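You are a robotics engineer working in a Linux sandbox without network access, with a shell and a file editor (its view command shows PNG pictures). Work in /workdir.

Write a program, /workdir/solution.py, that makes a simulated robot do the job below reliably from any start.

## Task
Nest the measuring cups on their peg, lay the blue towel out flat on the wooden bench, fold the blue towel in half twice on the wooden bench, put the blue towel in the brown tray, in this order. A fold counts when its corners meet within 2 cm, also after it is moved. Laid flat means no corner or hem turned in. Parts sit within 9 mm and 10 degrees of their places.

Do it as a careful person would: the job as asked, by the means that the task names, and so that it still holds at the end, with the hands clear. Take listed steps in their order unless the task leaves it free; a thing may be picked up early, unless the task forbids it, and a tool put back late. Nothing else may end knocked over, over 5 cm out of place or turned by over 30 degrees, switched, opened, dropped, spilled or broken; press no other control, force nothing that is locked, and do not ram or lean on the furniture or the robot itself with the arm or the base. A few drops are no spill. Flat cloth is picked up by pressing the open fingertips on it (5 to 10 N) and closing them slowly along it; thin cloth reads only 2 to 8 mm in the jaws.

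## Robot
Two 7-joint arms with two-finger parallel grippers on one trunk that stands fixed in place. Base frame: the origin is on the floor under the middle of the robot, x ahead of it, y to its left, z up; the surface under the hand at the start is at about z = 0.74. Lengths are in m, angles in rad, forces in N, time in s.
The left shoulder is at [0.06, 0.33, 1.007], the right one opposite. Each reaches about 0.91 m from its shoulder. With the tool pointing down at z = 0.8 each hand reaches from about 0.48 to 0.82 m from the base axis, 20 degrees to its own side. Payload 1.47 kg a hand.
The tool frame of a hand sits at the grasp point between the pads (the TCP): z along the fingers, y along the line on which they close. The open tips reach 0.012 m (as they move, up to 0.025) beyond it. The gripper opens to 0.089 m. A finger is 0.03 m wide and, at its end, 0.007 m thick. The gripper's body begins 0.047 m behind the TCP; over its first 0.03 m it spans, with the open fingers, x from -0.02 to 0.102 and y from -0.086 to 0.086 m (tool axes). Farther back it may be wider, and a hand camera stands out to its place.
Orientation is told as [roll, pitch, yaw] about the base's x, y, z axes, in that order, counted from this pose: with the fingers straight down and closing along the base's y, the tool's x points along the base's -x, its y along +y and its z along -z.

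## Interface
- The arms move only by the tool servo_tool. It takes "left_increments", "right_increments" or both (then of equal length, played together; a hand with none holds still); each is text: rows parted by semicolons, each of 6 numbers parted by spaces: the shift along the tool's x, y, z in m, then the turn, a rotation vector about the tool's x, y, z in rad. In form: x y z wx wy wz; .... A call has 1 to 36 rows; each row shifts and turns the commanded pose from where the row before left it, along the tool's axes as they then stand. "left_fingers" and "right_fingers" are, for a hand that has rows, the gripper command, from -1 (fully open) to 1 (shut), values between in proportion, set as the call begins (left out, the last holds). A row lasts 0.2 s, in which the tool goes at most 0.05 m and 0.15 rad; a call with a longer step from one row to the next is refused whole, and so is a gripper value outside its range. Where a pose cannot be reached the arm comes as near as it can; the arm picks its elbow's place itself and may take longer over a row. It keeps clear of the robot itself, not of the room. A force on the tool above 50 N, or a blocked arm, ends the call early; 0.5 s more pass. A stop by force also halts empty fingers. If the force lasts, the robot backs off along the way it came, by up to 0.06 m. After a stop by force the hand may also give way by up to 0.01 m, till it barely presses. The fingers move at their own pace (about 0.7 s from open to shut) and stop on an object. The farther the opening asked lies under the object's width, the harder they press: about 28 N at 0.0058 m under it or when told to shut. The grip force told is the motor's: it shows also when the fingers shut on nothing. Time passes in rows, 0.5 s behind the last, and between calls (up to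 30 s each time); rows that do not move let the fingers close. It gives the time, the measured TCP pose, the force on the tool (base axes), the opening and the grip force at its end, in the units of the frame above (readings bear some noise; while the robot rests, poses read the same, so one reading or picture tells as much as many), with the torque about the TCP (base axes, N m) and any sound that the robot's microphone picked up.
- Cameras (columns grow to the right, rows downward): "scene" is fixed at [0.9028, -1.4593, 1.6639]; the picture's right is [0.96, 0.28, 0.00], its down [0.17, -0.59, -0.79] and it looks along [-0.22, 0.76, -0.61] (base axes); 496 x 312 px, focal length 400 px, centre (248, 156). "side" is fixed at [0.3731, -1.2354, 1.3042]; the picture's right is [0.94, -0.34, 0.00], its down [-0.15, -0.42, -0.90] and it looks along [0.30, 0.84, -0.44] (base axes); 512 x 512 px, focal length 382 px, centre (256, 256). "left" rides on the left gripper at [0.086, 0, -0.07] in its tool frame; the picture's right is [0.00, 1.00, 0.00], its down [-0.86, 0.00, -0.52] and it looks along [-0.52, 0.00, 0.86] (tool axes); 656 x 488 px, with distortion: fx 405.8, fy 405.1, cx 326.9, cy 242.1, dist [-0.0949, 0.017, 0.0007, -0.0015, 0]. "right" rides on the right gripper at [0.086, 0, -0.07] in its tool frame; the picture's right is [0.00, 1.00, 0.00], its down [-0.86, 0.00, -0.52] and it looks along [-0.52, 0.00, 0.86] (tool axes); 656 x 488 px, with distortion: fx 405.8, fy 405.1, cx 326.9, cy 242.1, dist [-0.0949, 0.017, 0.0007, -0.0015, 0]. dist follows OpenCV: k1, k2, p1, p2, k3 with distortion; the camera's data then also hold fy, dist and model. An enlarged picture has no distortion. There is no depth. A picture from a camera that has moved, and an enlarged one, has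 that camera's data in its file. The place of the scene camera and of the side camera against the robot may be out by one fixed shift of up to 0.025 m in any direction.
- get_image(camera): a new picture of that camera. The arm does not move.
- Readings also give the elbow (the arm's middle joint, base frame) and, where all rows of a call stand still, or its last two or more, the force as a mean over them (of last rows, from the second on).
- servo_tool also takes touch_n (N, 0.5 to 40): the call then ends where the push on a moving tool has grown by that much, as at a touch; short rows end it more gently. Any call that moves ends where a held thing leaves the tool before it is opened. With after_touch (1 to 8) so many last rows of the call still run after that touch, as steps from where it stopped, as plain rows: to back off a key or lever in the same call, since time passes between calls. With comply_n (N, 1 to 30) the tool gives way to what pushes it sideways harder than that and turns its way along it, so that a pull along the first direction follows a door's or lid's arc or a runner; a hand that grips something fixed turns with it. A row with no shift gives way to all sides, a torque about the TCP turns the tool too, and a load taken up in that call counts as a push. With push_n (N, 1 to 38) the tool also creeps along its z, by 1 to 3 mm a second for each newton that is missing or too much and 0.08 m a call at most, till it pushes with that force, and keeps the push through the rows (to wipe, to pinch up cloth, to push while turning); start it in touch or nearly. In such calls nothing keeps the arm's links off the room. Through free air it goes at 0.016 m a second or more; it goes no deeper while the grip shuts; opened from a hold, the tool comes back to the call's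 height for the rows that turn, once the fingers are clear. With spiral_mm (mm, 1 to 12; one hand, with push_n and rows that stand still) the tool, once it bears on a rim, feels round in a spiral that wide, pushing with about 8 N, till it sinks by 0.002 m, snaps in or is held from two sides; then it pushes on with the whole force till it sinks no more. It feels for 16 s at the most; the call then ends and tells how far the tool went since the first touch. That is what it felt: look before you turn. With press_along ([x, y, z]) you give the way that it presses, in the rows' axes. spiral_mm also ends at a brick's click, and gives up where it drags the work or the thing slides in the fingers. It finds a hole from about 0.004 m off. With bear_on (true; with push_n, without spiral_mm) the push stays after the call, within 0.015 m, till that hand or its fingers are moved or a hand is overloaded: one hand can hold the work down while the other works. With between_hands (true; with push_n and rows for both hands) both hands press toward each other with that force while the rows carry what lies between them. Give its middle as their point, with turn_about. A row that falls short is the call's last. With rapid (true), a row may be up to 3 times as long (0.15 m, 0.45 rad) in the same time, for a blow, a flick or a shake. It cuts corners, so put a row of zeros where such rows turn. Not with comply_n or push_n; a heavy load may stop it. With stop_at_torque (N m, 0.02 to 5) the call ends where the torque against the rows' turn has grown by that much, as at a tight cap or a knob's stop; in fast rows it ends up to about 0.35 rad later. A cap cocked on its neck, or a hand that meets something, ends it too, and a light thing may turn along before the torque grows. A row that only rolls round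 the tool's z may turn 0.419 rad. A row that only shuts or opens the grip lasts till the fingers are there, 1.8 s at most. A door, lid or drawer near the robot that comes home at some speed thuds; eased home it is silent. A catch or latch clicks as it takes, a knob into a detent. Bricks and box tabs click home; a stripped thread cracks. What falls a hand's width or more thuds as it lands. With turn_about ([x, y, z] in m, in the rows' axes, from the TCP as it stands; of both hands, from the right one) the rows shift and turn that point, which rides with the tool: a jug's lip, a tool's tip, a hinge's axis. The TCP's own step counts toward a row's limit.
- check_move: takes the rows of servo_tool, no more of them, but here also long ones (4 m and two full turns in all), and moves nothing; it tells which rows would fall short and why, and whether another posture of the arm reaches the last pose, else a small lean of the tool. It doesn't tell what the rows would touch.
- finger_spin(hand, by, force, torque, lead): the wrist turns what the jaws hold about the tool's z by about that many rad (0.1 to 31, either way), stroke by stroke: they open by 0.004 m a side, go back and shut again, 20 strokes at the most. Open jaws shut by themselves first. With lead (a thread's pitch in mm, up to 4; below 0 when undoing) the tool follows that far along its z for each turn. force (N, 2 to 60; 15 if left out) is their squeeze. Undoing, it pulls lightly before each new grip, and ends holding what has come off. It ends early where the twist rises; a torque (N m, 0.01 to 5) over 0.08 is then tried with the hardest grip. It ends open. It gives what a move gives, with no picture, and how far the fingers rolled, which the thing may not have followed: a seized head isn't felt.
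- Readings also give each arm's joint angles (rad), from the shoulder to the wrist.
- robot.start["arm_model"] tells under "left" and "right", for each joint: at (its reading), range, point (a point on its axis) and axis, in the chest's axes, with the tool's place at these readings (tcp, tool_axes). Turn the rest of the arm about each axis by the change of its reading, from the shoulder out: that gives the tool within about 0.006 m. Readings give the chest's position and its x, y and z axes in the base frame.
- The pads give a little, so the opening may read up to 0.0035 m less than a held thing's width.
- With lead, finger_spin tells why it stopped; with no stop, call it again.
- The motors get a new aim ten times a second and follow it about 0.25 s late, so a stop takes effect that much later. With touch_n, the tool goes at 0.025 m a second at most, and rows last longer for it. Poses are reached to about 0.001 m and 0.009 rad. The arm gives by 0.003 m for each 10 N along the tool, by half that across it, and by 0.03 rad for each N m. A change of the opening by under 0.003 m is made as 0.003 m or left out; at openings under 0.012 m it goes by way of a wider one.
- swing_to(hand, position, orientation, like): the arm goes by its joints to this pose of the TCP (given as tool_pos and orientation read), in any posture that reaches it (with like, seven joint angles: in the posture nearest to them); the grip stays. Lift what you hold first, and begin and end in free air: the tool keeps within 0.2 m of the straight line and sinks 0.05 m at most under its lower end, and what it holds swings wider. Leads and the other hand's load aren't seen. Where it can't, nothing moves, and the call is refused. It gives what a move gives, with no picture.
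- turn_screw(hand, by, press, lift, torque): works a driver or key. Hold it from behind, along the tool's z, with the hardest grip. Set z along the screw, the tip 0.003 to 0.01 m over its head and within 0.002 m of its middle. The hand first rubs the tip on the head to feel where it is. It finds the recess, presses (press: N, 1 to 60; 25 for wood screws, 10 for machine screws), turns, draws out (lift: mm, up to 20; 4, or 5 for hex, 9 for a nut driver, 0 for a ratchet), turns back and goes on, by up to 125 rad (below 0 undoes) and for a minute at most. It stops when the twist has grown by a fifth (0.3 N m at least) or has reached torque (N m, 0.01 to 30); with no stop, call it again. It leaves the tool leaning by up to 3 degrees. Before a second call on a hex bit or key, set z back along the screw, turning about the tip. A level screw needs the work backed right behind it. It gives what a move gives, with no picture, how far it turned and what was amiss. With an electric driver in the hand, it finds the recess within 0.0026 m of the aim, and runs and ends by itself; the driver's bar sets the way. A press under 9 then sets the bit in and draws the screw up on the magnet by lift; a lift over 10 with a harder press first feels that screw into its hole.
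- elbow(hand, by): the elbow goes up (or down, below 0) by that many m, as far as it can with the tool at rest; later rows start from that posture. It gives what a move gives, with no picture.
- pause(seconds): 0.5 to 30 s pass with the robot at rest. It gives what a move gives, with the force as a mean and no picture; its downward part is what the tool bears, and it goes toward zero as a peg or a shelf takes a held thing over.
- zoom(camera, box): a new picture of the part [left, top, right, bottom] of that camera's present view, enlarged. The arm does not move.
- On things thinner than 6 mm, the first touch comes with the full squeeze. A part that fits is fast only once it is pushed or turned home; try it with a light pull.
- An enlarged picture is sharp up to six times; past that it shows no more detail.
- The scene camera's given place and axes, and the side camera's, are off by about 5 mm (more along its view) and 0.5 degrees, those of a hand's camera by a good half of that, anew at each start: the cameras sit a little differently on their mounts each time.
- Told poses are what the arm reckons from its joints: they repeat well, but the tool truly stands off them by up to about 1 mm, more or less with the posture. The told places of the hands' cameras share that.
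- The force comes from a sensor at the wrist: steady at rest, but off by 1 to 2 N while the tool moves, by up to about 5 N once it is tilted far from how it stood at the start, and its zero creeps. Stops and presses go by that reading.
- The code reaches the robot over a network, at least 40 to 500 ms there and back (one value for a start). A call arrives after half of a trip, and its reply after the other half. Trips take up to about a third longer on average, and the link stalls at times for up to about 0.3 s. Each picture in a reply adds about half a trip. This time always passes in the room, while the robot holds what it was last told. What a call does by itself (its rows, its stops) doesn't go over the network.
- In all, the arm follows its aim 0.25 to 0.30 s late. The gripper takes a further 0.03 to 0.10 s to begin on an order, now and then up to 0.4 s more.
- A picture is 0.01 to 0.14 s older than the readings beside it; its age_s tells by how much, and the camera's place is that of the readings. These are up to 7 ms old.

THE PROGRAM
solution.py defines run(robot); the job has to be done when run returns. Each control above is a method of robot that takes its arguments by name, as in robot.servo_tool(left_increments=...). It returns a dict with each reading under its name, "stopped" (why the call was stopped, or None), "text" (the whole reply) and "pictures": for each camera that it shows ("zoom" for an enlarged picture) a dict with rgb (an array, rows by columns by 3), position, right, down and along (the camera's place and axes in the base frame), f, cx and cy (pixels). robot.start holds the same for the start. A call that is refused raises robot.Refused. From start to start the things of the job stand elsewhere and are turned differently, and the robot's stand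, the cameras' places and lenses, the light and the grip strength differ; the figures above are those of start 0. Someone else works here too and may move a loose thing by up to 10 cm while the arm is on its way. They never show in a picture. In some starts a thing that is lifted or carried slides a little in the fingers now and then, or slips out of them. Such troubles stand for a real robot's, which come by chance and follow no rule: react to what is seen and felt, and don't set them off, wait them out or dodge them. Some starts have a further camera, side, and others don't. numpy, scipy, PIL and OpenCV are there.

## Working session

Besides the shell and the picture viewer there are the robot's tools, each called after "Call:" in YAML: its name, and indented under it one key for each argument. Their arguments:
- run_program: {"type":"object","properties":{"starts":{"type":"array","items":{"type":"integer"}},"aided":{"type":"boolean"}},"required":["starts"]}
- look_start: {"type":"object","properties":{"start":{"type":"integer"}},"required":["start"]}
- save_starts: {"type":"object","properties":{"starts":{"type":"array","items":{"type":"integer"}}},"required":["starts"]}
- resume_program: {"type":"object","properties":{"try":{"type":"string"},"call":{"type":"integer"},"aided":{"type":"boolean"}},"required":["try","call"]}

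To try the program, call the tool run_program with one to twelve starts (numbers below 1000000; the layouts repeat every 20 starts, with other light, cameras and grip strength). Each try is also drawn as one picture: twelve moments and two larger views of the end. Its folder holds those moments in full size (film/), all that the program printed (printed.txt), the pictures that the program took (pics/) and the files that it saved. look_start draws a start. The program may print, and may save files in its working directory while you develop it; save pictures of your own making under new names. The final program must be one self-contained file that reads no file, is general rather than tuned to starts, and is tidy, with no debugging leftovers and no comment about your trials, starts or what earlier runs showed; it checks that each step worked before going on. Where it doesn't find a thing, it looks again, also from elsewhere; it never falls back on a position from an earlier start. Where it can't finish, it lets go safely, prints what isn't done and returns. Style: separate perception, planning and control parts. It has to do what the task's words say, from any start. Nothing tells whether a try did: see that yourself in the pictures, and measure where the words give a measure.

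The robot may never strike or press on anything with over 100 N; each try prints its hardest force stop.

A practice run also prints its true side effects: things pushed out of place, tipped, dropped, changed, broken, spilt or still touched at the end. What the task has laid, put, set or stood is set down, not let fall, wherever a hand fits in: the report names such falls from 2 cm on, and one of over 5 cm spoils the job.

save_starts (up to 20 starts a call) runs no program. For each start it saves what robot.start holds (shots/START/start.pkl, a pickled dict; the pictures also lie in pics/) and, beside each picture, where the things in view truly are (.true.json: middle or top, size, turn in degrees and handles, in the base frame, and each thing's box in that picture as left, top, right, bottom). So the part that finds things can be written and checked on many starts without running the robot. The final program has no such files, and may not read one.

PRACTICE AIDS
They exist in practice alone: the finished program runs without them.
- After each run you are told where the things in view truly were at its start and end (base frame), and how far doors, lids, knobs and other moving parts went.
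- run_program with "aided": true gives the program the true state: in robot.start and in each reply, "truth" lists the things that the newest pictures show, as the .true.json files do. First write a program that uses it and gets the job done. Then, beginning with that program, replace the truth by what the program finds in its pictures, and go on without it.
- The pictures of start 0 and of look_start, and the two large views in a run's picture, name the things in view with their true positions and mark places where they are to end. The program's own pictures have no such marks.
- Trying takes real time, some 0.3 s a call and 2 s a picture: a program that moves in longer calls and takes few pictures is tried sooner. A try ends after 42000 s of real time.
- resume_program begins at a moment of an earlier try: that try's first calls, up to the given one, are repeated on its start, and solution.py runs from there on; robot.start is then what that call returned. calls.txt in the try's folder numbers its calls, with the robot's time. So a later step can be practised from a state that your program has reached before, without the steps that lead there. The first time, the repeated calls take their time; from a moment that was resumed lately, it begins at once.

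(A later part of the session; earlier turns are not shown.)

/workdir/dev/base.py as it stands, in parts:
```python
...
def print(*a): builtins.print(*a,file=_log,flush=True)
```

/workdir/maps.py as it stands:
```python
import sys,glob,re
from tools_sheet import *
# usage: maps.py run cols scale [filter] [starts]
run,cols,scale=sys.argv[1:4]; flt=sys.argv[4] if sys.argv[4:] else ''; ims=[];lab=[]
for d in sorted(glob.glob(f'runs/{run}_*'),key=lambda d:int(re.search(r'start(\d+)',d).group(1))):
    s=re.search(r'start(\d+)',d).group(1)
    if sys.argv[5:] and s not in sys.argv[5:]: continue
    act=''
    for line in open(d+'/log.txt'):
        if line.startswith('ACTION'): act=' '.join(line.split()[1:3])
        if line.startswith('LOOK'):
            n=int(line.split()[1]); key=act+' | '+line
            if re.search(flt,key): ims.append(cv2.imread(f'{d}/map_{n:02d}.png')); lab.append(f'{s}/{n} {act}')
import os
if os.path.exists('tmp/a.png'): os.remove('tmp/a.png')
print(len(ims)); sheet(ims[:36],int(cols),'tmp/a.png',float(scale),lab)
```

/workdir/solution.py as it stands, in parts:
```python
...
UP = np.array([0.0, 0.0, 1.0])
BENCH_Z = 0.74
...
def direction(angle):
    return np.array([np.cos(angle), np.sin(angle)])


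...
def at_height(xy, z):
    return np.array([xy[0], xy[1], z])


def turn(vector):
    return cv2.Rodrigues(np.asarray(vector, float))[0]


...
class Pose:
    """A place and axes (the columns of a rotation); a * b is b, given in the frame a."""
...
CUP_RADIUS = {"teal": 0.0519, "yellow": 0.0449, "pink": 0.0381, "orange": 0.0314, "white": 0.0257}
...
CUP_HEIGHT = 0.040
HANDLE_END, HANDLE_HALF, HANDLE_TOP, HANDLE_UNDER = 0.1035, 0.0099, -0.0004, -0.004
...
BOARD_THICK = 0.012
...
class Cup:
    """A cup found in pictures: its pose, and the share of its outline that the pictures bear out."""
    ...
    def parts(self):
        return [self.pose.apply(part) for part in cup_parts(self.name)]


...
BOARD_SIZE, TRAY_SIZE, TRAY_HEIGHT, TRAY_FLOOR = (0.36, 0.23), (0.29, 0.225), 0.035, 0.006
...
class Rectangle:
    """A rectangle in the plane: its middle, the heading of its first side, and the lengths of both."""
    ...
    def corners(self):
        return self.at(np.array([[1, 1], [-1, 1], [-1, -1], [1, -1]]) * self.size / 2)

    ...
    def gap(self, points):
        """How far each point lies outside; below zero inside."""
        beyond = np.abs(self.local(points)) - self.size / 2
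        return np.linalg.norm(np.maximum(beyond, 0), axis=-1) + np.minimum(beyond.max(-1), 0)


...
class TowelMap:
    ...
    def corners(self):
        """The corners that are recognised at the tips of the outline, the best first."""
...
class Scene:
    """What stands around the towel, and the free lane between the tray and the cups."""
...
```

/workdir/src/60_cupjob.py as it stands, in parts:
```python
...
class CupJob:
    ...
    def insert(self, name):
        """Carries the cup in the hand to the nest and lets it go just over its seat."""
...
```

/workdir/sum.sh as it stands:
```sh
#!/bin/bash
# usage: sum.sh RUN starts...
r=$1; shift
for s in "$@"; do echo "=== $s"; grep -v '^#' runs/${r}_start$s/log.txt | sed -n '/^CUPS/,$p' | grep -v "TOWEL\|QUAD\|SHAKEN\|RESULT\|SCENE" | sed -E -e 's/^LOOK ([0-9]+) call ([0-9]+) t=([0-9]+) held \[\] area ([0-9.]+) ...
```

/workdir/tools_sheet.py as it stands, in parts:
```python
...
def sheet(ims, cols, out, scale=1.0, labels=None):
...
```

```bash
cd /workdir && ./sum.sh 038 23 24; grep SCENE runs/038_start2[034689]/log.txt runs/038_start3?/log.txt | cut -c1-120; ls runs/038_start23 | head -50
```

```text
=== 23
CUPS True STYLE {'two': 2, 'scoop': 0.22
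L1 c113 t200 open 0.33  blind 0.84 f [-1, -1] lean [np.float64(0.0), np.float64(0.0)] P 0.0027/0.0067 [9.4, 22.4] S0.338
L2 c133 t248 open 0.43  blind 0.82 f [-1, -1] lean [np.float64(0.0), np.float64(0.0)] P 0.0036/0.0032 [28.4, 4.4] S0.282
L3 c153 t287 open 0.35  blind 0.96 f [1, 1] lean [np.float64(0.0), np.float64(0.0)] P 0.0027/0.0027 [4.4, 5.7] S0.338
L4 c175 t338 open 0.47  edge 0.05 f [-1, -1] lean [np.float64(0.0), np.float64(0.0)] P 0.0115/0.0021 [27.7, 28.5] S0.227
L5 c197 t386 open 0.4  edge -0.10 f [-1, -1] lean [np.float64(0.0), np.float64(0.0)] P 0.0027/0.0032 [5.8, 8.5] S0.198
L6 c217 t432 open 0.42  edge -0.15 f [-1, -1] lean [np.float64(0.0), np.float64(0.0)] P 0.0023/0.0032 [28.0, 27.9] S0.204
L7 c237 t472 open 0.45  hem -0.81 f [1, 1] lean [np.float64(0.0), np.float64(0.0)] P 0.0027/0.0021 [3.8, 27.4] S0.271
L8 c256 t514 open 0.73  smooth far [array([158.,  -7.]), array([149., -10.])]
L9 c266 t535 open 0.98   CORNERS [[5, 7, 0], [23, 2, 2], [1, 1, 0], [6, 12, 17]] near [1, 2]  smooth near [array([1., 7.]), array([-11.,  -6.])]
L10 c275 t551 open 0.95   CORNERS [[11, -8, 0], [-3, -9, -16], [6, 1, 0], [9, 12, 17]] near [1, 2]  hem -0.92 f [-1, -1] lean [np.float64(0.0), np.float64(0.0)] P 0.0027/0.0027 [28.6, 7.1] S0.296
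L11 c295 t592 open 0.73  smooth far [array([163.,  -6.]), array([156.,  -1.])]
L12 c305 t615 open 0.99   CORNERS [[2, 10, 19], [8, 10, 18], [0, 4, 0], [1, 1, 0]] near [0, 3]  smooth near [array([-4.,  1.]), array([-6., -1.])]
L13 c314 t632 open 0.98   CORNERS [[-1, -2, 9], [7, 8, 17], [2, 4, 0], [-1, 0, 0]] near [0, 3]  hem -0.55 f [-1, -1] lean [np.float64(0.0), np.float64(0.0)] P 0.0027/0.0027 [12.7, 9.2] S0.296
L14 c332 t668 open 0.74  smooth far [array([165., -21.]), array([152., -11.])]
L15 c341 t692 open 1.0   CORNERS [[3, 2, 0], [15, 3, 0], [-2, 3, 0], [6, 7, 11]] near [1, 2]  smooth near [array([-4., -0.]), array([-6.,  2.])]
L16 c348 t706 open 0.99   CORNERS [[6, 0, 0], [-6, -14, -12], [2, 3, 0], [8, 6, 11]] near [1, 2]  fold1 P 0.0027/0.0 [11.8, 21.7]
L17 c363 t734 open 0.94 ERR fold1 pairs [440. -67.  13.] [402. -63.  11.] max4 550 flat4 550 top 0.768 [[200, -199, 0], [-239, -132, -13], [-181, 197, 0], [221, 134, 11]]  hem -0.95 f [-1, -1] lean [np.float64(0.0), np.f
L18 c383 t773 open 0.76  smooth far [array([158.,   3.]), array([155.,   9.])]
L19 c392 t795 open 1.0   CORNERS [[0, 10, 18], [5, 3, 11], [2, 4, 2], [0, 1, 0]] near [0, 3]  smooth near [array([-6., -1.]), array([-4.,  1.])] 

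=== 24
CUPS True STYLE {'two': 1, 'scoop': 0.22
L1 c90 t151 open 0.26  blind 0.85 f [-1, -1] lean [np.float64(0.0), np.float64(0.0)] P 0.0028/0.0039 [22.7, 22.3] S0.315
L2 c109 t194 open 0.44  hem -0.84 f [1, 1] lean [np.float64(0.0), np.float64(0.0)] P 0.0023/0.0044 [22.2, 22.0] S0.242
L3 c126 t235 open 0.53  edge -0.24 f [1, 1] lean [np.float64(0.0), np.float64(0.0)] P 0.0032/0.0023 [3.6, 3.6] S0.257
L4 c143 t273 open 0.63  hem -0.54 f [1, 1] lean [np.float64(0.0), np.float64(0.0)] P 0.0021/0.0023 [21.6, 22.0] S0.253
L5 c158 t310 open 0.79  smooth far [array([146.,  18.]), array([145.,  22.])]
L6 c167 t333 open 1.0   CORNERS [[0, 3, 0], [4, 4, 8], [4, 5, 0], [39, 36, 0]] near [1, 2]  hem -0.91 f [1, 1] lean [np.float64(0.0), np.float64(0.0)] P 0.0023/0.0 [22.0, 0.1]
L7 c177 t357 open 0.95   CORNERS [[1, 4, 0], [7, 19, 0], [5, 10, 0], [42, 34, 0]] near [1, 2]  hem -0.32 f [1, 1] lean [np.float64(0.0), np.float64(0.0)] P 0.0028/0.0028 [22.3, 3.8] S0.297
L8 c192 t393 open 0.81  smooth far [array([141.,  20.]), array([145.,  29.])]
L9 c199 t412 open 0.99   CORNERS [[-2, 5, 0], [19, 20, 25], [5, 5, 0], [40, 34, 0]] near [1, 2]  hem -0.48 f [1, 1] lean [np.float64(0.0), np.float64(0.0)] P 0.0032/0.0023 [4.5, 21.8] S0.29
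L10 c214 t448 open 0.81  smooth far [array([139.,  11.]), array([137.,  15.])]
L11 c221 t467 open 0.99   CORNERS [[0, 2, 0], [9, 26, 13], [5, 4, 0], [35, 39, 0]] near [1, 2]  hem -0.91 f [1, 1] lean [np.float64(0.0), np.float64(0.0)] P 0.0032/0.0021 [4.5, 21.7] S0.295
L12 c236 t502 open 0.81  smooth far [array([136.,   8.]), array([136.,  13.])]
L13 c243 t521 open 0.99   CORNERS [[-1, 1, 0], [10, 32, 15], [8, 6, 0], [32, 39, 0]] near [1, 2]  hem -0.33 f [1, 1] lean [np.float64(0.0), np.float64(0.15)] P 0.0028/0.0032 [22.1, 2.8] S0.294
L14 c258 t556 open 0.81  smooth far [array([135.,  11.]), array([136.,  14.])]
L15 c265 t573 open 1.0   CORNERS [[-1, 1, 0], [10, 36, 13], [5, 5, 0], [34, 39, 0]] near [1, 2]  hem -0.89 f [1, 1] lean [np.float64(0.0), np.float64(0.0)] P 0.0039/0.0016 [22.4, 21.6] S0.296
L16 c283 t613 open 0.86  blind 0.58 f [1, 1] lean [np.float64(0.0), np.float64(0.0)] P 0.0032/0.0023 [4.3, 22.1] S0.255
L17 c302 t660 open 0.67  edge -0.15 f [1, 1] lean [np.float64(0.0), np.float64(0.0)] P 0.0032/0.0028 [2.6, 22.4] S0.256
L18 c319 t703 open 0.61  edge -0.11 f [1, 1] lean [np.float64(0.0), np.float64(0.0)] P 0.0039/0.0103 [8.0, 20.4] S0.169
L19 c336 t742 open 0.51  edge -0.09 f [1, 1] lean [np.float64(0.0), np.float64(0.0)] P 0.0108/0.0016 [19.4, 21.5] S0.167
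L20 c353 t782 open 0.44  edge -0.05 f [1, 1] lean [np.float64(0.0), np.float64(0.0)] P 0.0039/0.0028 [22.0, 21.6] S0.256 

runs/038_start20/log.txt:SCENE edge 0.264 lane -0.152 [ 0.529 -0.112] 0.0
runs/038_start23/log.txt:SCENE edge 0.267 lane -0.097 [ 0.532 -0.097] 0.0
runs/038_start24/log.txt:SCENE edge 0.216 lane -0.087 [ 0.481 -0.082] 0.1
runs/038_start26/log.txt:SCENE edge 0.216 lane -0.081 [ 0.481 -0.051] 0.0
runs/038_start28/log.txt:SCENE edge 0.267 lane -0.071 [ 0.532 -0.031] 0.0
runs/038_start29/log.txt:SCENE edge 0.213 lane -0.058 [ 0.478 -0.058] 0.0
runs/038_start30/log.txt:SCENE edge 0.216 lane -0.106 [ 0.481 -0.106] 0.0
runs/038_start31/log.txt:SCENE edge 0.267 lane -0.025 [ 0.532 -0.025] 0.0
runs/038_start33/log.txt:SCENE edge 0.201 lane -0.101 [ 0.466 -0.081] 0.0
runs/038_start35/log.txt:SCENE edge 0.216 lane -0.018 [0.481 0.002] 0.0
runs/038_start38/log.txt:SCENE edge 0.216 lane -0.067 [ 0.481 -0.067] 0.0
runs/038_start39/log.txt:SCENE edge 0.267 lane -0.067 [ 0.532 -0.052] 0.0
calls.txt
film
film.png
log.txt
map_01.png
map_02.png
map_03.png
map_04.png
map_05.png
map_06.png
map_07.png
map_08.png
map_09.png
map_10.png
map_11.png
map_12.png
map_13.png
map_14.png
map_15.png
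map_16.png
map_17.png
map_18.png
map_19.png
pics
printed.txt
solution.py
```

View /workdir/runs/038_start23/try.png

```text
The path /workdir/runs/038_start23/try.png does not exist. Please provide a valid path.
```

```bash
cd /workdir && cat tools_sheet.py; cat dev/maps.py | head -20; python3 dev/maps.py 2>&1 | tail -1; cat runs/038_start23/printed.txt | head -30; ls runs/038_start23/film runs/038_start23
```

```text
import sys, cv2, numpy as np
def sheet(ims, cols, out, scale=1.0, labels=None):
    ims=[cv2.resize(i,None,fx=scale,fy=scale,interpolation=cv2.INTER_AREA if scale<1 else cv2.INTER_CUBIC) for i in ims]
    h=max(i.shape[0] for i in ims); w=max(i.shape[1] for i in ims)
    rows=(len(ims)+cols-1)//cols
    S=np.zeros((rows*h,cols*w,3),np.uint8)
    for k,i in enumerate(ims):
        r,c=divmod(k,cols); S[r*h:r*h+i.shape[0],c*w:c*w+i.shape[1]]=i
        if labels: cv2.putText(S,str(labels[k]),(c*w+4,r*h+16),cv2.FONT_HERSHEY_SIMPLEX,0.5,(0,255,255),1,cv2.LINE_AA)
    cv2.imwrite(out,S)
python3.13: can't open file '/workdir/dev/maps.py': [Errno 2] No such file or directory
runs/038_start23:
calls.txt
film
film.png
log.txt
map_01.png
map_02.png
map_03.png
map_04.png
map_05.png
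map_06.png
map_07.png
map_08.png
map_09.png
map_10.png
map_11.png
map_12.png
map_13.png
map_14.png
map_15.png
map_16.png
map_17.png
map_18.png
map_19.png
pics
printed.txt
solution.py

runs/038_start23/film:
00_0s.png
01_44s.png
02_97s.png
03_139s.png
04_198s.png
05_272s.png
06_407s.png
07_508s.png
08_584s.png
09_657s.png
10_759s.png
11_806s.pngcat: dev/maps.py: No such file or directory
```

View /workdir/runs/038_start23/film.png

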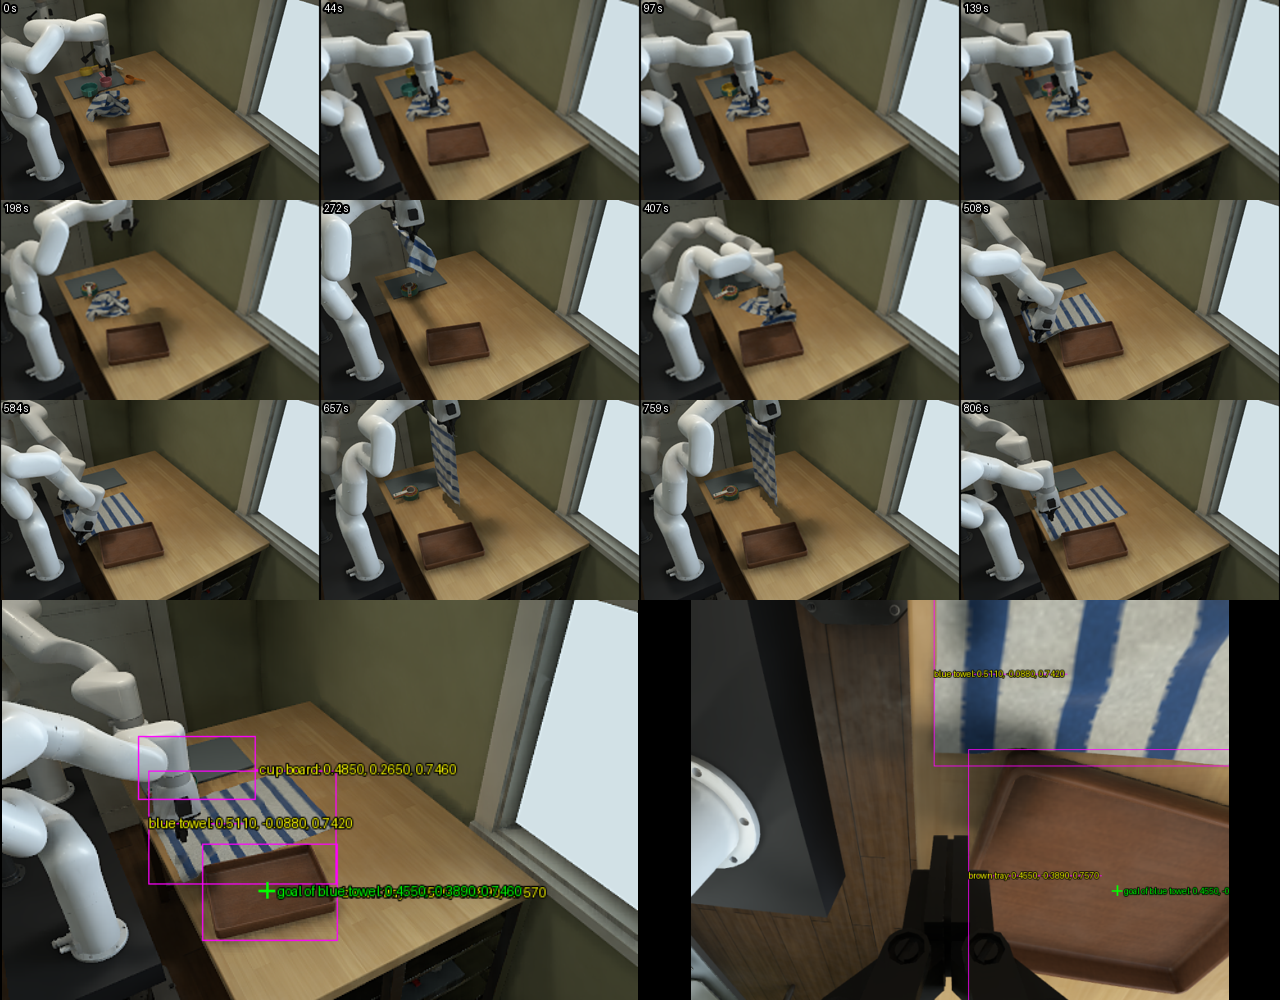

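```bash
cd /workdir && ls dev tmp | head -100; python3 - <<'E'
import json,glob
for s in range(20):
    f=sorted(glob.glob(f'shots/{s}/pics/*scene.true.json'))[0]
    T=json.load(open(f))
    T=T if isinstance(T,list) else T.get('things',T)
    if s==0: print([t['name'] for t in T]); print(T[0])
    d={t['name']:t for t in T}
    print(s, {k.split()[0][:5]+k.split()[-1][:3]:(v.get('centre',[0,0])[:2],v.get('yaw')) for k,v in d.items() if any(w in k for w in('tray','board','teal'))})
E
```

```text
dev:
base.py
callpic.py
colours.py
colours2.py
cupdata.py
dbg.py
dups.py
exp1.py
exp2.py
exp3.py
exp4.py
exp5.py
exp6.py
exp_common.py
fake.py
fit_dims.py
fit_fingers.py
fsheet.py
kin.py
lookpic.py
looks_of.sh
offline.py
old_control.py
proto_fold.py
queue.json
run_cups.py
run_e1.py
run_e2.py
run_e3.py
run_e4.py
run_e5.py
run_e6.py
run_e7.py
run_t1.py
run_t2.py
run_t3.py
run_t4.py
run_t5.py
run_t6.py
shotpic.py
stack.py
t1.py
t2.py
t3.py
t4.py
t5.py
t6.py
t7.py
t8.py
t9.py
test_cups.py
test_grasp.py
test_mount.py
test_mount2.py
test_rect.py
towel_dbg.py
towelviz.py
truth.py
wsheet.py
zoommap.py

tmp:
M.npy
a.png
a1.png
a2.png
all_left.png
all_right.png
all_scene.png
b.png
c1.py
col.pkl
cups.pkl
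fake_start1
held.pkl
held1.py
held2.py
held3.py
k.py
k1.py
k2.py
log.txt
pairs.py
rt.py
shear.py
t.py
t2.py
t3.py
t4.py
t5.py
tests.py
['teal measuring cup', 'yellow measuring cup', 'pink measuring cup', 'orange measuring cup', 'white measuring cup', 'blue towel', 'wooden bench', 'linen tray', 'cup board']
{'name': 'teal measuring cup', 'centre': [0.438, 0.175, 0.784], 'size': [0.104, 0.155, 0.064], 'yaw': -91.0, 'tilt': 0, 'foot_top_z': [0.752, 0.816], 'box': [236, 72, 269, 92]}
0 {'tealcup': ([0.438, 0.175], -91.0), 'linentra': ([0, 0], -80.0), 'cupboa': ([0.535, 0.232], -91.0)}
1 {'tealcup': ([0.376, 0.245], -93.0), 'linentra': ([0, 0], -103.0), 'cupboa': ([0.476, 0.299], -93.0)}
2 {'tealcup': ([0.344, 0.186], -90.0), 'linentra': ([0, 0], -94.0), 'cupboa': ([0.441, 0.244], -90.0), 'browntra': ([0.424, -0.418], -94.0)}
3 {'tealcup': ([0.407, 0.136], -15.0), 'linentra': ([0, 0], -108.0), 'cupboa': ([0.485, 0.265], -90.0), 'browntra': ([0.472, -0.387], -108.0)}
4 {'tealcup': ([0.352, 0.195], -29.0), 'linentra': ([0, 0], -80.0), 'cupboa': ([0.466, 0.288], -97.0), 'browntra': ([0.398, -0.419], -80.0)}
5 {'tealcup': ([0.367, 0.225], -28.0), 'linentra': ([0, 0], -91.0), 'cupboa': ([0.468, 0.34], -95.0)}
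6 {'tealcup': ([0.335, 0.226], -100.0), 'linentra': ([0, 0], -88.0), 'cupboa': ([0.447, 0.323], -88.0)}
7 {'tealcup': ([0.349, 0.186], -88.0), 'linentra': ([0, 0], -91.0), 'cupboa': ([0.443, 0.248], -88.0)}
8 {'tealcup': ([0.386, 0.244], -91.0), 'linentra': ([0, 0], -95.0), 'cupboa': ([0.483, 0.301], -91.0)}
9 {'tealcup': ([0.313, 0.208], -72.0), 'linentra': ([0, 0], -79.0), 'cupboa': ([0.452, 0.268], -93.0)}
10 {'tealcup': ([0.348, 0.191], 13.0), 'linentra': ([0, 0], -79.0), 'cupboa': ([0.439, 0.279], -88.0), 'browntra': ([0.425, -0.451], -79.0)}
11 {'tealcup': ([0.38, 0.239], -95.0), 'linentra': ([0, 0], -69.0), 'cupboa': ([0.482, 0.288], -95.0)}
12 {'tealcup': ([0.353, 0.239], -90.0), 'linentra': ([0, 0], -83.0), 'cupboa': ([0.45, 0.297], -90.0)}
13 {'tealcup': ([0.373, 0.189], -83.0), 'linentra': ([0, 0], -85.0), 'cupboa': ([0.451, 0.258], -83.0), 'browntra': ([0.397, -0.45], -85.0)}
14 {'tealcup': ([0.343, 0.305], -72.0), 'linentra': ([0, 0], -65.0), 'cupboa': ([0.468, 0.408], -85.0)}
15 {'tealcup': ([0.371, 0.283], -77.0), 'linentra': ([0, 0], -79.0), 'cupboa': ([0.451, 0.362], -77.0)}
16 {'tealcup': ([0.387, 0.201], -85.0), 'linentra': ([0, 0], -101.0), 'cupboa': ([0.478, 0.268], -85.0), 'browntra': ([0.414, -0.437], -101.0)}
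17 {'tealcup': ([0.36, 0.23], -88.0), 'linentra': ([0, 0], -106.0), 'cupboa': ([0.454, 0.292], -88.0), 'browntra': ([0.429, -0.434], -106.0)}
18 {'tealcup': ([0.338, 0.207], -90.0), 'linentra': ([0, 0], -78.0), 'cupboa': ([0.435, 0.265], -90.0), 'browntra': ([0.434, -0.418], -78.0)}
19 {'tealcup': ([0.388, 0.235], -119.0), 'linentra': ([0, 0], -108.0), 'cupboa': ([0.49, 0.297], -86.0), 'browntra': ([0.468, -0.441], -108.0)}
```

```bash
cd /workdir && cat dev/offline.py | head -40; grep -h SCENE runs/03[0-8]_start*/log.txt /dev/null | wc -l; for s in $(seq 0 19); do f=$(ls -d runs/0[23]*_start$s runs/0[23]*_start$((s+20)) 2>/dev/null | sort | tail -1); echo -n "$s $f "; grep -h SCENE $f/log.txt | head -1; echo; done | grep -v '^$'; python3 - <<'E'
import json,glob
T=json.load(open(sorted(glob.glob('shots/3/pics/*scene.true.json'))[0]))
T=T if isinstance(T,list) else T.get('things',T)
for t in T: print(t)
E
```

```text
import sys; sys.path.insert(0,"/workdir")
from tools_sheet import sheet
import json, glob, pickle
np.set_printoptions(precision=3, suppress=True, linewidth=200)
def load_pic(f):
    d=json.load(open(f[:-4]+'.json')); d['rgb']=cv2.imread(f)[:,:,::-1].copy(); return d
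def ortho(v,x0=0.2,x1=0.9,y0=-0.5,y1=0.25,res=0.001,z=0.741):
    X,Y=np.meshgrid(np.arange(x0,x1,res),np.arange(y0,y1,res),indexing='ij')
    uv=v.project(np.stack([X,Y,np.full_like(X,z)],-1)).astype(np.float32)
    return cv2.remap(v.rgb,uv[...,0],uv[...,1],cv2.INTER_CUBIC)
52
0 runs/038_start20 SCENE edge 0.264 lane -0.152 [ 0.529 -0.112] 0.0
1 runs/036_start1 
2 runs/037_start2 
3 runs/038_start23 SCENE edge 0.267 lane -0.097 [ 0.532 -0.097] 0.0
4 runs/038_start24 SCENE edge 0.216 lane -0.087 [ 0.481 -0.082] 0.1
5 runs/035_start5 SCENE edge 0.216 lane -0.089 [ 0.481 -0.069] 0.0
6 runs/038_start26 SCENE edge 0.216 lane -0.081 [ 0.481 -0.051] 0.0
7 runs/035_start7 SCENE edge 0.216 lane -0.115 [ 0.481 -0.085] 0.0
8 runs/038_start28 SCENE edge 0.267 lane -0.071 [ 0.532 -0.031] 0.0
9 runs/038_start29 SCENE edge 0.213 lane -0.058 [ 0.478 -0.058] 0.0
10 runs/038_start30 SCENE edge 0.216 lane -0.106 [ 0.481 -0.106] 0.0
11 runs/038_start31 SCENE edge 0.267 lane -0.025 [ 0.532 -0.025] 0.0
12 runs/035_start12 SCENE edge 0.216 lane -0.094 [ 0.481 -0.054] 0.0
13 runs/038_start33 SCENE edge 0.201 lane -0.101 [ 0.466 -0.081] 0.0
14 runs/035_start14 SCENE edge 0.216 lane 0.030 [0.481 0.04 ] 0.0
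15 runs/038_start35 SCENE edge 0.216 lane -0.018 [0.481 0.002] 0.0
16 runs/035_start16 SCENE edge 0.216 lane -0.082 [ 0.481 -0.072] 0.0
17 runs/035_start17 SCENE edge 0.216 lane -0.059 [ 0.481 -0.039] 0.0
18 runs/038_start38 SCENE edge 0.216 lane -0.067 [ 0.481 -0.067] 0.0
19 runs/038_start39 SCENE edge 0.267 lane -0.067 [ 0.532 -0.052] 0.0
{'name': 'teal measuring cup', 'centre': [0.407, 0.136, 0.784], 'size': [0.104, 0.155, 0.064], 'yaw': -15.0, 'tilt': 0, 'foot_top_z': [0.752, 0.816], 'box': [297, 162, 327, 205]}
{'name': 'yellow measuring cup', 'centre': [0.496, 0.399, 0.768], 'size': [0.09, 0.148, 0.04], 'yaw': 101.0, 'tilt': 14, 'foot_top_z': [0.735, 0.801], 'box': [303, 240, 346, 275]}
{'name': 'pink measuring cup', 'centre': [0.535, 0.227, 0.772], 'size': [0.076, 0.141, 0.04], 'yaw': -180.0, 'tilt': 0, 'foot_top_z': [0.752, 0.792], 'box': [274, 196, 301, 234]}
{'name': 'orange measuring cup', 'centre': [0.712, 0.135, 0.756], 'size': [0.063, 0.135, 0.04], 'yaw': 69.0, 'tilt': 20, 'foot_top_z': [0.713, 0.799], 'box': [212, 201, 251, 221]}
{'name': 'white measuring cup', 'centre': [0.661, 0.321, 0.772], 'size': [0.052, 0.129, 0.04], 'yaw': 21.0, 'tilt': 0, 'foot_top_z': [0.752, 0.792], 'box': [250, 237, 283, 274]}
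{'name': 'blue towel', 'centre': [0.475, -0.034, 0.759], 'corners': [[0.327, -0.097, 0.741], [0.528, -0.158, 0.748], [0.579, 0.073, 0.76], [0.417, 0.093, 0.751]], 'top_z': 0.808, 'own_corners': [[0.553, -0.141, 0.741], [0.515, 0.031, 0.741], [0.579, 0.073, 0.76], [0.318, -0.08, 0.741]], 'lies_open': 0.33, 'box': [246, 132, 309, 186]}
{'name': 'wooden bench', 'top': [0.665, -0.11, 0.74], 'size': [1.18, 0.78], 'yaw': -90.0}
{'name': 'linen tray', 'top': [0.472, -0.387, 0.746], 'size': [0.213, 0.278], 'yaw': -108.0}
{'name': 'cup board', 'centre': [0.485, 0.265, 0.746], 'size': [0.23, 0.36, 0.012], 'yaw': -90.0, 'tilt': 0, 'foot_top_z': [0.74, 0.752], 'box': [248, 182, 368, 276]}
{'name': 'brown tray', 'centre': [0.472, -0.387, 0.757], 'size': [0.225, 0.29, 0.035], 'yaw': -108.0, 'tilt': 0, 'foot_top_z': [0.74, 0.775], 'box': [210, 74, 278, 117]}grep: runs/036_start1/log.txt: No such file or directory
grep: runs/037_start2/log.txt: No such file or directory
```

```bash
cd /workdir && cat maps.py; python3 - <<'E'
import cv2,sys
sys.path.insert(0,'.')
from tools_sheet import sheet
ims=[cv2.imread(f'runs/038_start23/map_{k:02d}.png') for k in (1,2,3,4,5,6,7,8,9,10,12,15)]
sheet(ims,4,'tmp/a.png',1.0,[1,2,3,4,5,6,7,8,9,10,12,15])
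E
```

```text
import sys,glob,re
from tools_sheet import *
# usage: maps.py run cols scale [filter] [starts]
run,cols,scale=sys.argv[1:4]; flt=sys.argv[4] if sys.argv[4:] else ''; ims=[];lab=[]
for d in sorted(glob.glob(f'runs/{run}_*'),key=lambda d:int(re.search(r'start(\d+)',d).group(1))):
    s=re.search(r'start(\d+)',d).group(1)
    if sys.argv[5:] and s not in sys.argv[5:]: continue
    act=''
    for line in open(d+'/log.txt'):
        if line.startswith('ACTION'): act=' '.join(line.split()[1:3])
        if line.startswith('LOOK'):
            n=int(line.split()[1]); key=act+' | '+line
            if re.search(flt,key): ims.append(cv2.imread(f'{d}/map_{n:02d}.png')); lab.append(f'{s}/{n} {act}')
import os
if os.path.exists('tmp/a.png'): os.remove('tmp/a.png')
print(len(ims)); sheet(ims[:36],int(cols),'tmp/a.png',float(scale),lab)
```

View /workdir/tmp/a.png

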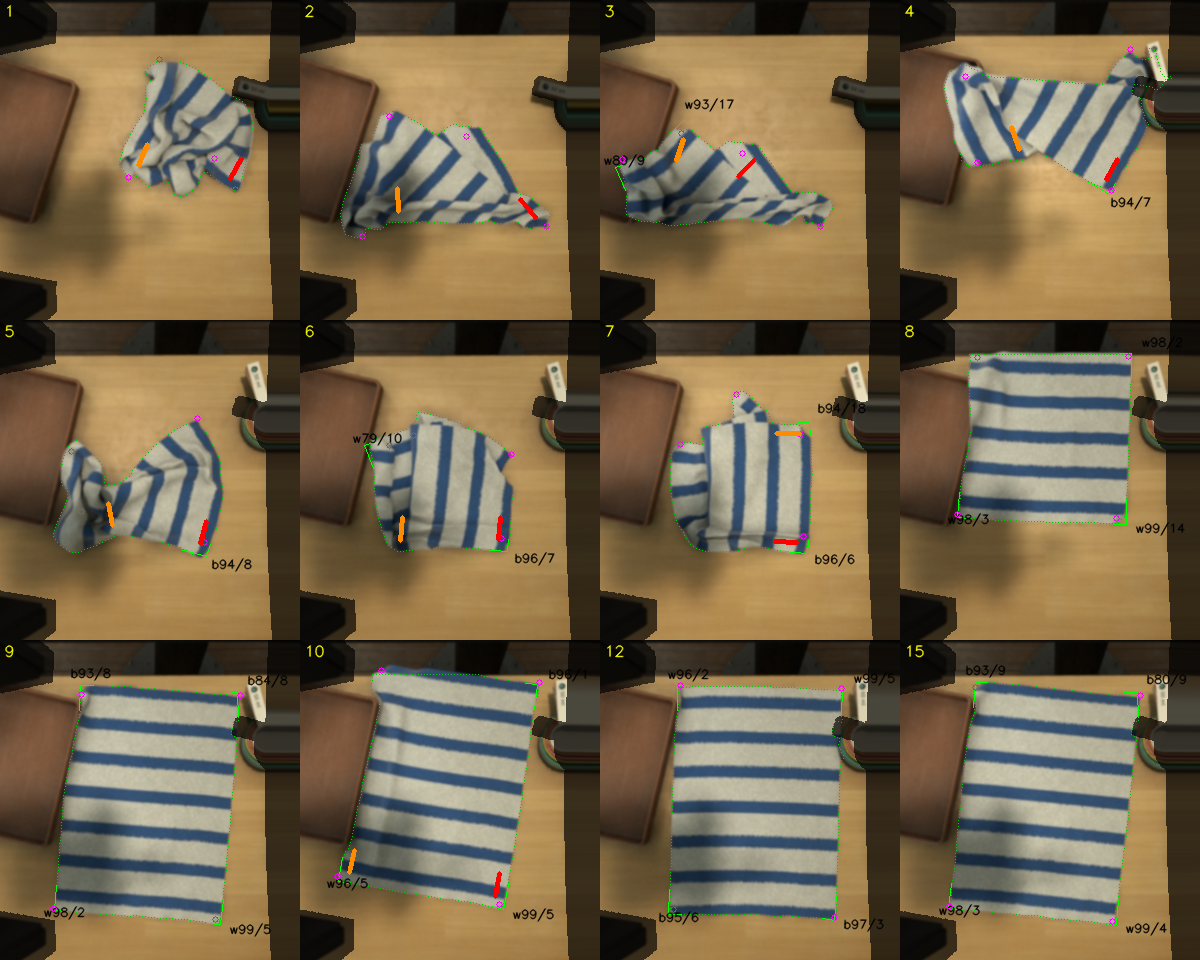

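```bash
cd /workdir && cat mk.sh; cat src/42_plan_cups.py | sed -n 1,60p; grep -n "def parts\|def cup_parts\|class Cup" -A12 src/30_cups.py | head -70
```

```text
#!/bin/bash
cd /workdir; cat "$@" > solution.py; python3 -m py_compile solution.py && date
python3 /workdir/dev/dups.py


# ----------------------------------------------------------------------------
# Planning: cups
# ----------------------------------------------------------------------------
NEST_STEP = 0.005
CARRY_Z = BENCH_Z + BOARD_THICK + CUP_HEIGHT + PEG_HEIGHT + 0.01
SLACK_OPENING = 0.022
APPROACH = Pose([0, 0, -0.05])
LYING = 0.9  # the tilt from which a cup has to be stood up first


def box_gap(points, low, high):
    beyond = np.maximum(np.subtract(low, points), np.subtract(points, high))
    return np.linalg.norm(np.maximum(beyond, 0), axis=-1) + np.minimum(beyond.max(-1), 0)


def cup_gap(cup, points, handle=True):
    """How far each point lies from a cup, its body taken as solid."""
    local = cup.pose.inverse().apply(points)
    radial = np.c_[np.hypot(local[:, 0], local[:, 1]), local[:, 2]]
    gaps = box_gap(radial, (-1, -CUP_HEIGHT), (CUP_RADIUS[cup.name], 0))
    for part in cup_parts(cup.name)[1:] if handle else []:
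        gaps = np.minimum(gaps, box_gap(local, part.min(0), part.max(0)))
    return gaps


def room_at(points, cups, board):
    """The least gap between these points and the bench, the board and the cups."""
    gaps = [points[:, 2] - BENCH_Z] + [cup_gap(cup, points) for cup in cups]
    if board is not None:
        gaps.append(np.maximum(board.gap(points), points[:, 2] - BENCH_Z - BOARD_THICK))
    return min(gap.min() for gap in gaps)


def filled(parts):
    """Points all over and through these convex bodies."""
    shares = np.linspace(0, 1, 6)[:, None, None, None]
    return np.unique(np.concatenate([(shares * part[:, None] + (1 - shares) * part[None]).reshape(-1, 3)
                                     for part in parts]).round(4), axis=0)


@lru_cache(maxsize=None)
def hand_points(opening):
    return filled(hand_parts(opening))


class Hold:
    """A way to hold a cup: the tool's pose in the cup's frame, and the width between the pads."""

    def __init__(self, tool, width):
        self.tool, self.width = tool, width
        self.opening = min(width + SLACK_OPENING, FULL_OPENING)


def handle_holds(name):
    """Holds on the edges of a cup's handle, each with its drawback."""
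    for along in np.linspace(CUP_RADIUS[name] + 0.021, 0.082, 4):
        for yaw in (0.0, np.pi):
            for pitch in (0.0, 0.2, -0.2, 0.4, -0.4, 0.6, -0.6):
22:def cup_parts(name, nested=False):
23-    """The convex parts of a cup, each as its corner points: body, handle and, on the biggest, the peg.
24-
25-    Of a nested cup only what shows is given: the body and peg of the biggest, the rim and handle of the others.
26-    """
27-    wall = [(0.0005, 0.0), (0.0, -0.0005), (0.001, -0.036), (0.0022, -0.0388), (0.005, -CUP_HEIGHT)]
28-    if nested and name != PEG_CUP:
29-        wall = wall[:2] + [(0.0002, -0.008)]
30-    body = np.concatenate([circle(CUP_RADIUS[name] - inset, z) for inset, z in wall])
31-    handle = box((CUP_RADIUS[name] - 0.002, HANDLE_END), (-HANDLE_HALF, HANDLE_HALF), (HANDLE_TOP, HANDLE_UNDER))
32-    if name != PEG_CUP:
33-        return [body, handle]
34-    peg = [(PEG_RADIUS, 0.008 * nested), (PEG_RADIUS, PEG_HEIGHT - 0.0043), (0.0012, PEG_HEIGHT)]
--
97:class Cup:
98-    """A cup found in pictures: its pose, and the share of its outline that the pictures bear out."""
99-
100-    def __init__(self, name, pose, share=0.0):
101-        self.name, self.pose, self.share = name, pose, share
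102-
103-    @property
104-    def tilt(self):
105-        return float(np.arccos(np.clip(self.pose.axes[2, 2], -1, 1)))
106-
107:    def parts(self):
108-        return [self.pose.apply(part) for part in cup_parts(self.name)]
109-
110-
111-def sight_cup(view, name, pose, reach, sharp, nested=False):
112-    with_hole = sharp and name != PEG_CUP and not nested
113-    holes = [circle(HOLE_RADIUS, z, HOLE_X, 24) for z in (HANDLE_TOP, HANDLE_UNDER)] * with_hole
114-    points, tangents = outline(view, pose, cup_parts(name, nested), holes)
115-    pixels = view.project(pose.apply(points))
116-    framed = np.clip(pixels, 2, view.size - 4)
117-    shown = view.shows(framed) & (np.abs(pixels - framed).max(1) <= max(reach - 5, 0))
118-    points, tangents, pixels = points[shown], tangents[shown], pixels[shown]
119-    if not len(points):
```

```bash
cd /workdir && cat src/20_vision.py | sed -n 1,135p; cat dev/fake.py
```

```text
# ----------------------------------------------------------------------------
# Perception: pictures and colours
# ----------------------------------------------------------------------------
# Each colour is a line in the plane of log(red / green) and log(blue / green), counted from the bench's wood.
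SHADES = {
    "wood": [(-0.04, 0.12), (0.02, -0.14)],
    "grey": [(-0.30, 0.45), (-0.285, 0.41)],
    "white": [(-0.21, 0.36), (-0.12, 0.22)],
    "teal": [(-0.5, 0.39), (-2.0, 0.24)],
    "yellow": [(-0.04, -0.28), (0.16, -2.0)],
    "pink": [(0.0, 0.44), (1.2, 0.65)],
    "orange": [(0.2, 0.0), (0.3, -0.4), (0.9, -2.0)],
    "brown": [(0.0, 0.26), (0.1, 0.2), (0.16, 0.1)],
    "blue": [(-0.38, 0.62), (-0.8, 0.95)],
}
SHADE_STEP, SHADE_SPAN = 0.01, 2.0


@lru_cache(maxsize=None)
def shade_distances(name):
    """For every hue of the table, how far it lies from this colour's line."""
    steps = np.arange(-SHADE_SPAN, SHADE_SPAN, SHADE_STEP)
    hues, line = np.dstack(np.meshgrid(steps, steps)), np.array(SHADES[name])
    distances = []
    for a, b in zip(line[:-1], line[1:]):
        share = np.clip((hues - a) @ (b - a) / ((b - a) @ (b - a)), 0, 1)
        distances.append(np.linalg.norm(hues - a - share[..., None] * (b - a), axis=-1))
    return np.min(distances, 0).astype(np.float32)


@lru_cache(maxsize=None)
def shade_table(names):
    """For every hue of the table, from 0 to 1, how much nearer it is to one of these colours than to the rest."""
    own = np.min([shade_distances(name) for name in names], 0)
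    rest = np.min([shade_distances(name) for name in SHADES if name not in names], 0)
    return np.clip(0.5 + 1.0 * (rest - own) / (rest + own + 0.01), 0, 1)


def sample(image, pixels):
    """The image's values at a table of pixels."""
    return cv2.remap(image, pixels.astype(np.float32), None, cv2.INTER_LINEAR, borderMode=cv2.BORDER_REPLICATE)


class Camera:
    """A lens at a pose, whose axes are the picture's right, its down and the way it looks."""

    def __init__(self, picture, pose):
        self.pose = pose
        self.focal = np.array([picture["f"], picture.get("fy", picture["f"])])
        self.centre = np.array([picture["cx"], picture["cy"]]) - 0.5
        self.dist = np.array(picture.get("dist", np.zeros(5)), float)
        self.size = np.array(picture["rgb"].shape[1::-1])

    def _distort(self, ideal):
        k1, k2, p1, p2, k3 = self.dist
        x, y = ideal[..., 0], ideal[..., 1]
        r2 = np.minimum(x * x + y * y, 2.0)
        gain = 1 + r2 * (k1 + r2 * (k2 + r2 * k3))
        return np.stack([x * gain + 2 * p1 * x * y + p2 * (r2 + 2 * x * x),
                         y * gain + 2 * p2 * x * y + p1 * (r2 + 2 * y * y)], -1)

    def flatten(self, points):
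        """Points as an ideal camera of focal length 1 would see them."""
        local = (np.asarray(points) - self.pose.place) @ self.pose.axes
        return local[..., :2] / np.maximum(local[..., 2:], 5e-3)

    def project(self, points):
        return self._distort(self.flatten(points)) * self.focal + self.centre

    def rays(self, pixels):
        seen = (np.asarray(pixels, float) - self.centre) / self.focal
        ideal = seen.copy()
        for _ in range(6):
            ideal += seen - self._distort(ideal)
        return np.concatenate([ideal, np.ones_like(ideal[..., :1])], -1) @ self.pose.axes.T

    def on_plane(self, pixels, z):
        rays = self.rays(pixels)
        return self.pose.place + rays * ((z - self.pose.place[2]) / np.minimum(rays[..., 2:], -1e-3))

    def paint(self, parts):
        """The mask of the pixels that these convex bodies cover."""
        mask = np.zeros(self.size[::-1], np.uint8)
        for part in parts:
            corners = np.clip(self.project(part), -5000, 5000).round().astype(np.int32)
            cv2.fillConvexPoly(mask, cv2.convexHull(corners), 1)
        return mask


def told_pose(picture):
    return Pose(picture["position"], np.array([picture["right"], picture["down"], picture["along"]]).T)


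class View(Camera):
    """One picture: its hues counted from the wood's, and the part of it that the robot does not hide."""

    def __init__(self, picture, mount=Pose(), wood=None, hiding=()):
        self.told = told_pose(picture)
        super().__init__(picture, self.told * mount)
        self.rgb = cv2.GaussianBlur(picture["rgb"].astype(np.float32), (0, 0), 0.8)
        logs = np.log(self.rgb + 4)
        self.hues = logs[..., ::2] - logs[..., 1:2]
        self.free = np.ones(self.size[::-1], np.uint8)
        self.hide(hiding)
        self.wood = self._commonest_warm_hue() if wood is None else wood
        self.hues -= self.wood
        self._likeness = {}

    def hide(self, parts):
        self.free &= 1 - cv2.dilate(self.paint(parts), np.ones((7, 7), np.uint8))

    def _commonest_warm_hue(self):
        lit = self.rgb[..., 1] > 0.5 * np.percentile(self.rgb[..., 1], 90)
        hues = self.hues[lit & (self.free > 0) & (self.hues[..., 0] - self.hues[..., 1] > 0.25)][::5]
        if not len(hues):
            return np.array([0.19, -0.43], np.float32)
        wood = np.median(hues, 0)
        for spread in (0.25, 0.15, 0.1):
            gaps = np.linalg.norm(hues - wood, axis=1)
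            wood = np.median(hues[gaps <= max(spread, gaps.min())], 0)
        return wood

    def likeness(self, *names):
        """From 0 to 1, how much each pixel looks like one of these colours."""
        if names not in self._likeness:
            self._likeness[names] = sample(shade_table(names), (self.hues + SHADE_SPAN) / SHADE_STEP)
        return self._likeness[names]

    def shows(self, pixels):
        inside = np.all((pixels >= 2) & (pixels < self.size - 3), axis=-1)
        index = np.clip(pixels, 0, self.size - 1).astype(int)
        return inside & (self.free[index[..., 1], index[..., 0]] > 0)

"""A kinematic stand-in for the robot, to catch plain coding errors before a try."""
import pickle, sys, os
os.makedirs('/workdir/tmp/fake_start1', exist_ok=True); os.chdir('/workdir/tmp/fake_start1'); open('log.txt','w').close()
exec(open('/workdir/solution.py').read()); exec(open('/workdir/dev/offline.py').read())
class Fake:
    class Refused(Exception): pass
    def __init__(s, run):
        s.start = pickle.load(open('/workdir/shots/1/start.pkl','rb')); s.st = dict(s.start); s.st.pop('pictures')
        s.M = {h: Kinematics(s.start, h) for h in HANDS}
        s.pics = {h: [load_pic(f) for f in sorted(glob.glob(f'/workdir/runs/{run}/pics/*_{h}.png'))][1:5] for h in HANDS}
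        s.top = {h: [load_pic('/workdir/runs/'+f) for f in sys.argv[2:]] for h in HANDS}; s.n = 0
    def pose(s,h): return Pose(s.st[h+'_tool_pos'], Rotation.from_euler('xyz', s.st[h+'_orientation']).as_matrix() @ FINGERS_DOWN)
    def put(s,h,p):
        s.st[h+'_tool_pos']=list(p.place); s.st[h+'_orientation']=list(Rotation.from_matrix(p.axes@FINGERS_DOWN).as_euler('xyz'))
        j=s.M[h].posture(p)
        if j is None: print('OUT OF REACH',h,p.place,p.axes[:,2])
        else: s.st[h+'_joint angles']=list(j)
    def servo_tool(s, **kw):
        for h in HANDS:
            if h+'_increments' in kw:
                p=s.pose(h); rows=[np.array(r.split(),float) for r in kw[h+'_increments'].split(';')]
                for r in rows:
                    assert np.linalg.norm(r[:3])<=0.05*(3 if kw.get('rapid') else 1) and np.linalg.norm(r[3:])<=0.15*(3 if kw.get('rapid') else 1); p=p*Pose(r[:3],turn(r[3:]))
                s.put(h,p)
                if h+'_fingers' in kw: s.st[h+'_opening']=max(0.0035,(1-kw[h+'_fingers'])/2*FULL_OPENING)
        s.st['time']+=0.5+0.2*len(rows); return dict(s.st,stopped=None,text='')
    def pause(s,seconds): return dict(s.st,stopped=None,text='')
    def swing_to(s,hand,position,orientation,like): s.put(hand,Pose(position,Rotation.from_euler('xyz',orientation).as_matrix()@FINGERS_DOWN)); return s.pause(0)
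    def get_image(s,camera):
        if camera not in HANDS: return {'pictures':{}}
        if s.pics[camera]: return {'pictures':{camera:s.pics[camera].pop(0)}}
        if s.st[camera+'_tool_pos'][2]>1.05: s.n+=1
        return {'pictures':{camera:s.top[camera][(s.n-1)//1%len(s.top[camera])]}}
if sys.argv[1]!="x": run(Fake(sys.argv[1]))
```

```bash
cd /workdir && cat > tmp/lanes.py <<'E'
import os; os.chdir('/workdir/tmp')
exec(open('/workdir/solution.py').read())
import json,glob
def truth_scene(s):
    T=json.load(open(sorted(glob.glob(f'/workdir/shots/{s}/pics/*scene.true.json'))[0]))
    T=T if isinstance(T,list) else T.get('things',T); d={t['name']:t for t in T}
    tr=d['linen tray']; b=d['cup board']; c=d['teal measuring cup']; be=d['wooden bench']
    tray=Rectangle(tr['top'],np.radians(tr['yaw']+90),TRAY_SIZE); board=Rectangle(b['centre'],np.radians(b['yaw']+90),BOARD_SIZE)
    yaw=np.radians(c['yaw']-90); p=np.array(c['centre'][:2])-direction(yaw)*(HANDLE_END-CUP_RADIUS['teal'])/2
    cup=Cup('teal',Pose(at_height(p,BENCH_Z+BOARD_THICK+CUP_HEIGHT),turn(yaw*UP)))
    return be['top'][0]-be['size'][1]/2-0.009,tray,board,cup
if __name__=='__main__':
  for s in range(20):
    edge,tray,board,cup=truth_scene(s); sc=Scene(edge,tray,board,[cup])
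    P=np.concatenate(cup.parts())
    print(s,'edge %.3f traytop %.3f board %.3f cup %.3f width %.3f'%(edge,tray.corners()[:,1].max(),board.corners()[:,1].min(),P[:,1].min(),min(board.corners()[:,1].min(),P[:,1].min())-tray.corners()[:,1].max()),'bed',sc.bed.middle,'%.2f'%sc.bed.angle,'room %.3f'%sc.bed.gap(sc.obstacles).min(), 'tray', tray.middle, '%.0f'%np.degrees(tray.angle))
E
python3 tmp/lanes.py
```

```text
0 edge 0.266 traytop -0.415 board 0.114 cup 0.123 width 0.529 bed [ 0.531 -0.114] 0.00 room 0.053 tray [ 0.472 -0.551] 10
1 edge 0.266 traytop -0.276 board 0.175 cup 0.192 width 0.451 bed [ 0.531 -0.031] 0.00 room 0.037 tray [ 0.459 -0.418] -13
2 edge 0.216 traytop -0.296 board 0.129 cup 0.134 width 0.425 bed [ 0.481 -0.088] 0.00 room 0.040 tray [ 0.424 -0.418] -4
3 edge 0.266 traytop -0.235 board 0.150 cup 0.058 width 0.294 bed [ 0.531 -0.096] 0.00 room -0.029 tray [ 0.472 -0.387] -18
4 edge 0.216 traytop -0.283 board 0.152 cup 0.122 width 0.405 bed [ 0.481 -0.083] 0.10 room 0.035 tray [ 0.398 -0.419] 10
5 edge 0.216 traytop -0.317 board 0.210 cup 0.152 width 0.469 bed [ 0.481 -0.07 ] 0.00 room 0.039 tray [ 0.395 -0.432] -1
6 edge 0.216 traytop -0.318 board 0.202 cup 0.170 width 0.487 bed [ 0.481 -0.051] 0.00 room 0.038 tray [ 0.428 -0.435] 2
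7 edge 0.216 traytop -0.353 board 0.127 cup 0.135 width 0.480 bed [ 0.481 -0.086] 0.00 room 0.039 tray [ 0.434 -0.468] -1
8 edge 0.266 traytop -0.321 board 0.183 cup 0.192 width 0.504 bed [ 0.531 -0.032] 0.00 room 0.041 tray [ 0.459 -0.446] -5
9 edge 0.216 traytop -0.263 board 0.144 cup 0.164 width 0.407 bed [ 0.481 -0.06 ] 0.00 room 0.035 tray [ 0.407 -0.401] 11
10 edge 0.216 traytop -0.313 board 0.158 cup 0.113 width 0.426 bed [ 0.481 -0.105] 0.00 room 0.040 tray [ 0.425 -0.451] 11
11 edge 0.266 traytop -0.211 board 0.158 cup 0.185 width 0.369 bed [ 0.531 -0.027] 0.00 room 0.016 tray [ 0.474 -0.368] 21
12 edge 0.216 traytop -0.362 board 0.182 cup 0.187 width 0.544 bed [ 0.481 -0.055] 0.00 room 0.059 tray [ 0.419 -0.491] 7
13 edge 0.216 traytop -0.325 board 0.122 cup 0.140 width 0.447 bed [ 0.481 -0.082] 0.00 room 0.036 tray [ 0.397 -0.45 ] 5
14 edge 0.216 traytop -0.186 board 0.278 cup 0.261 width 0.447 bed [0.481 0.04 ] 0.00 room 0.038 tray [ 0.425 -0.349] 25
15 edge 0.216 traytop -0.245 board 0.209 cup 0.237 width 0.454 bed [0.481 0.002] 0.00 room 0.039 tray [ 0.401 -0.383] 11
16 edge 0.216 traytop -0.299 board 0.138 cup 0.151 width 0.437 bed [ 0.481 -0.071] 0.00 room 0.040 tray [ 0.414 -0.437] -11
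17 edge 0.216 traytop -0.286 board 0.171 cup 0.179 width 0.457 bed [ 0.481 -0.041] 0.00 room 0.037 tray [ 0.429 -0.434] -16
18 edge 0.216 traytop -0.278 board 0.150 cup 0.155 width 0.428 bed [ 0.481 -0.064] 0.00 room 0.036 tray [ 0.434 -0.418] 12
19 edge 0.266 traytop -0.289 board 0.170 cup 0.171 width 0.459 bed [ 0.531 -0.052] 0.00 room 0.040 tray [ 0.468 -0.441] -18
```

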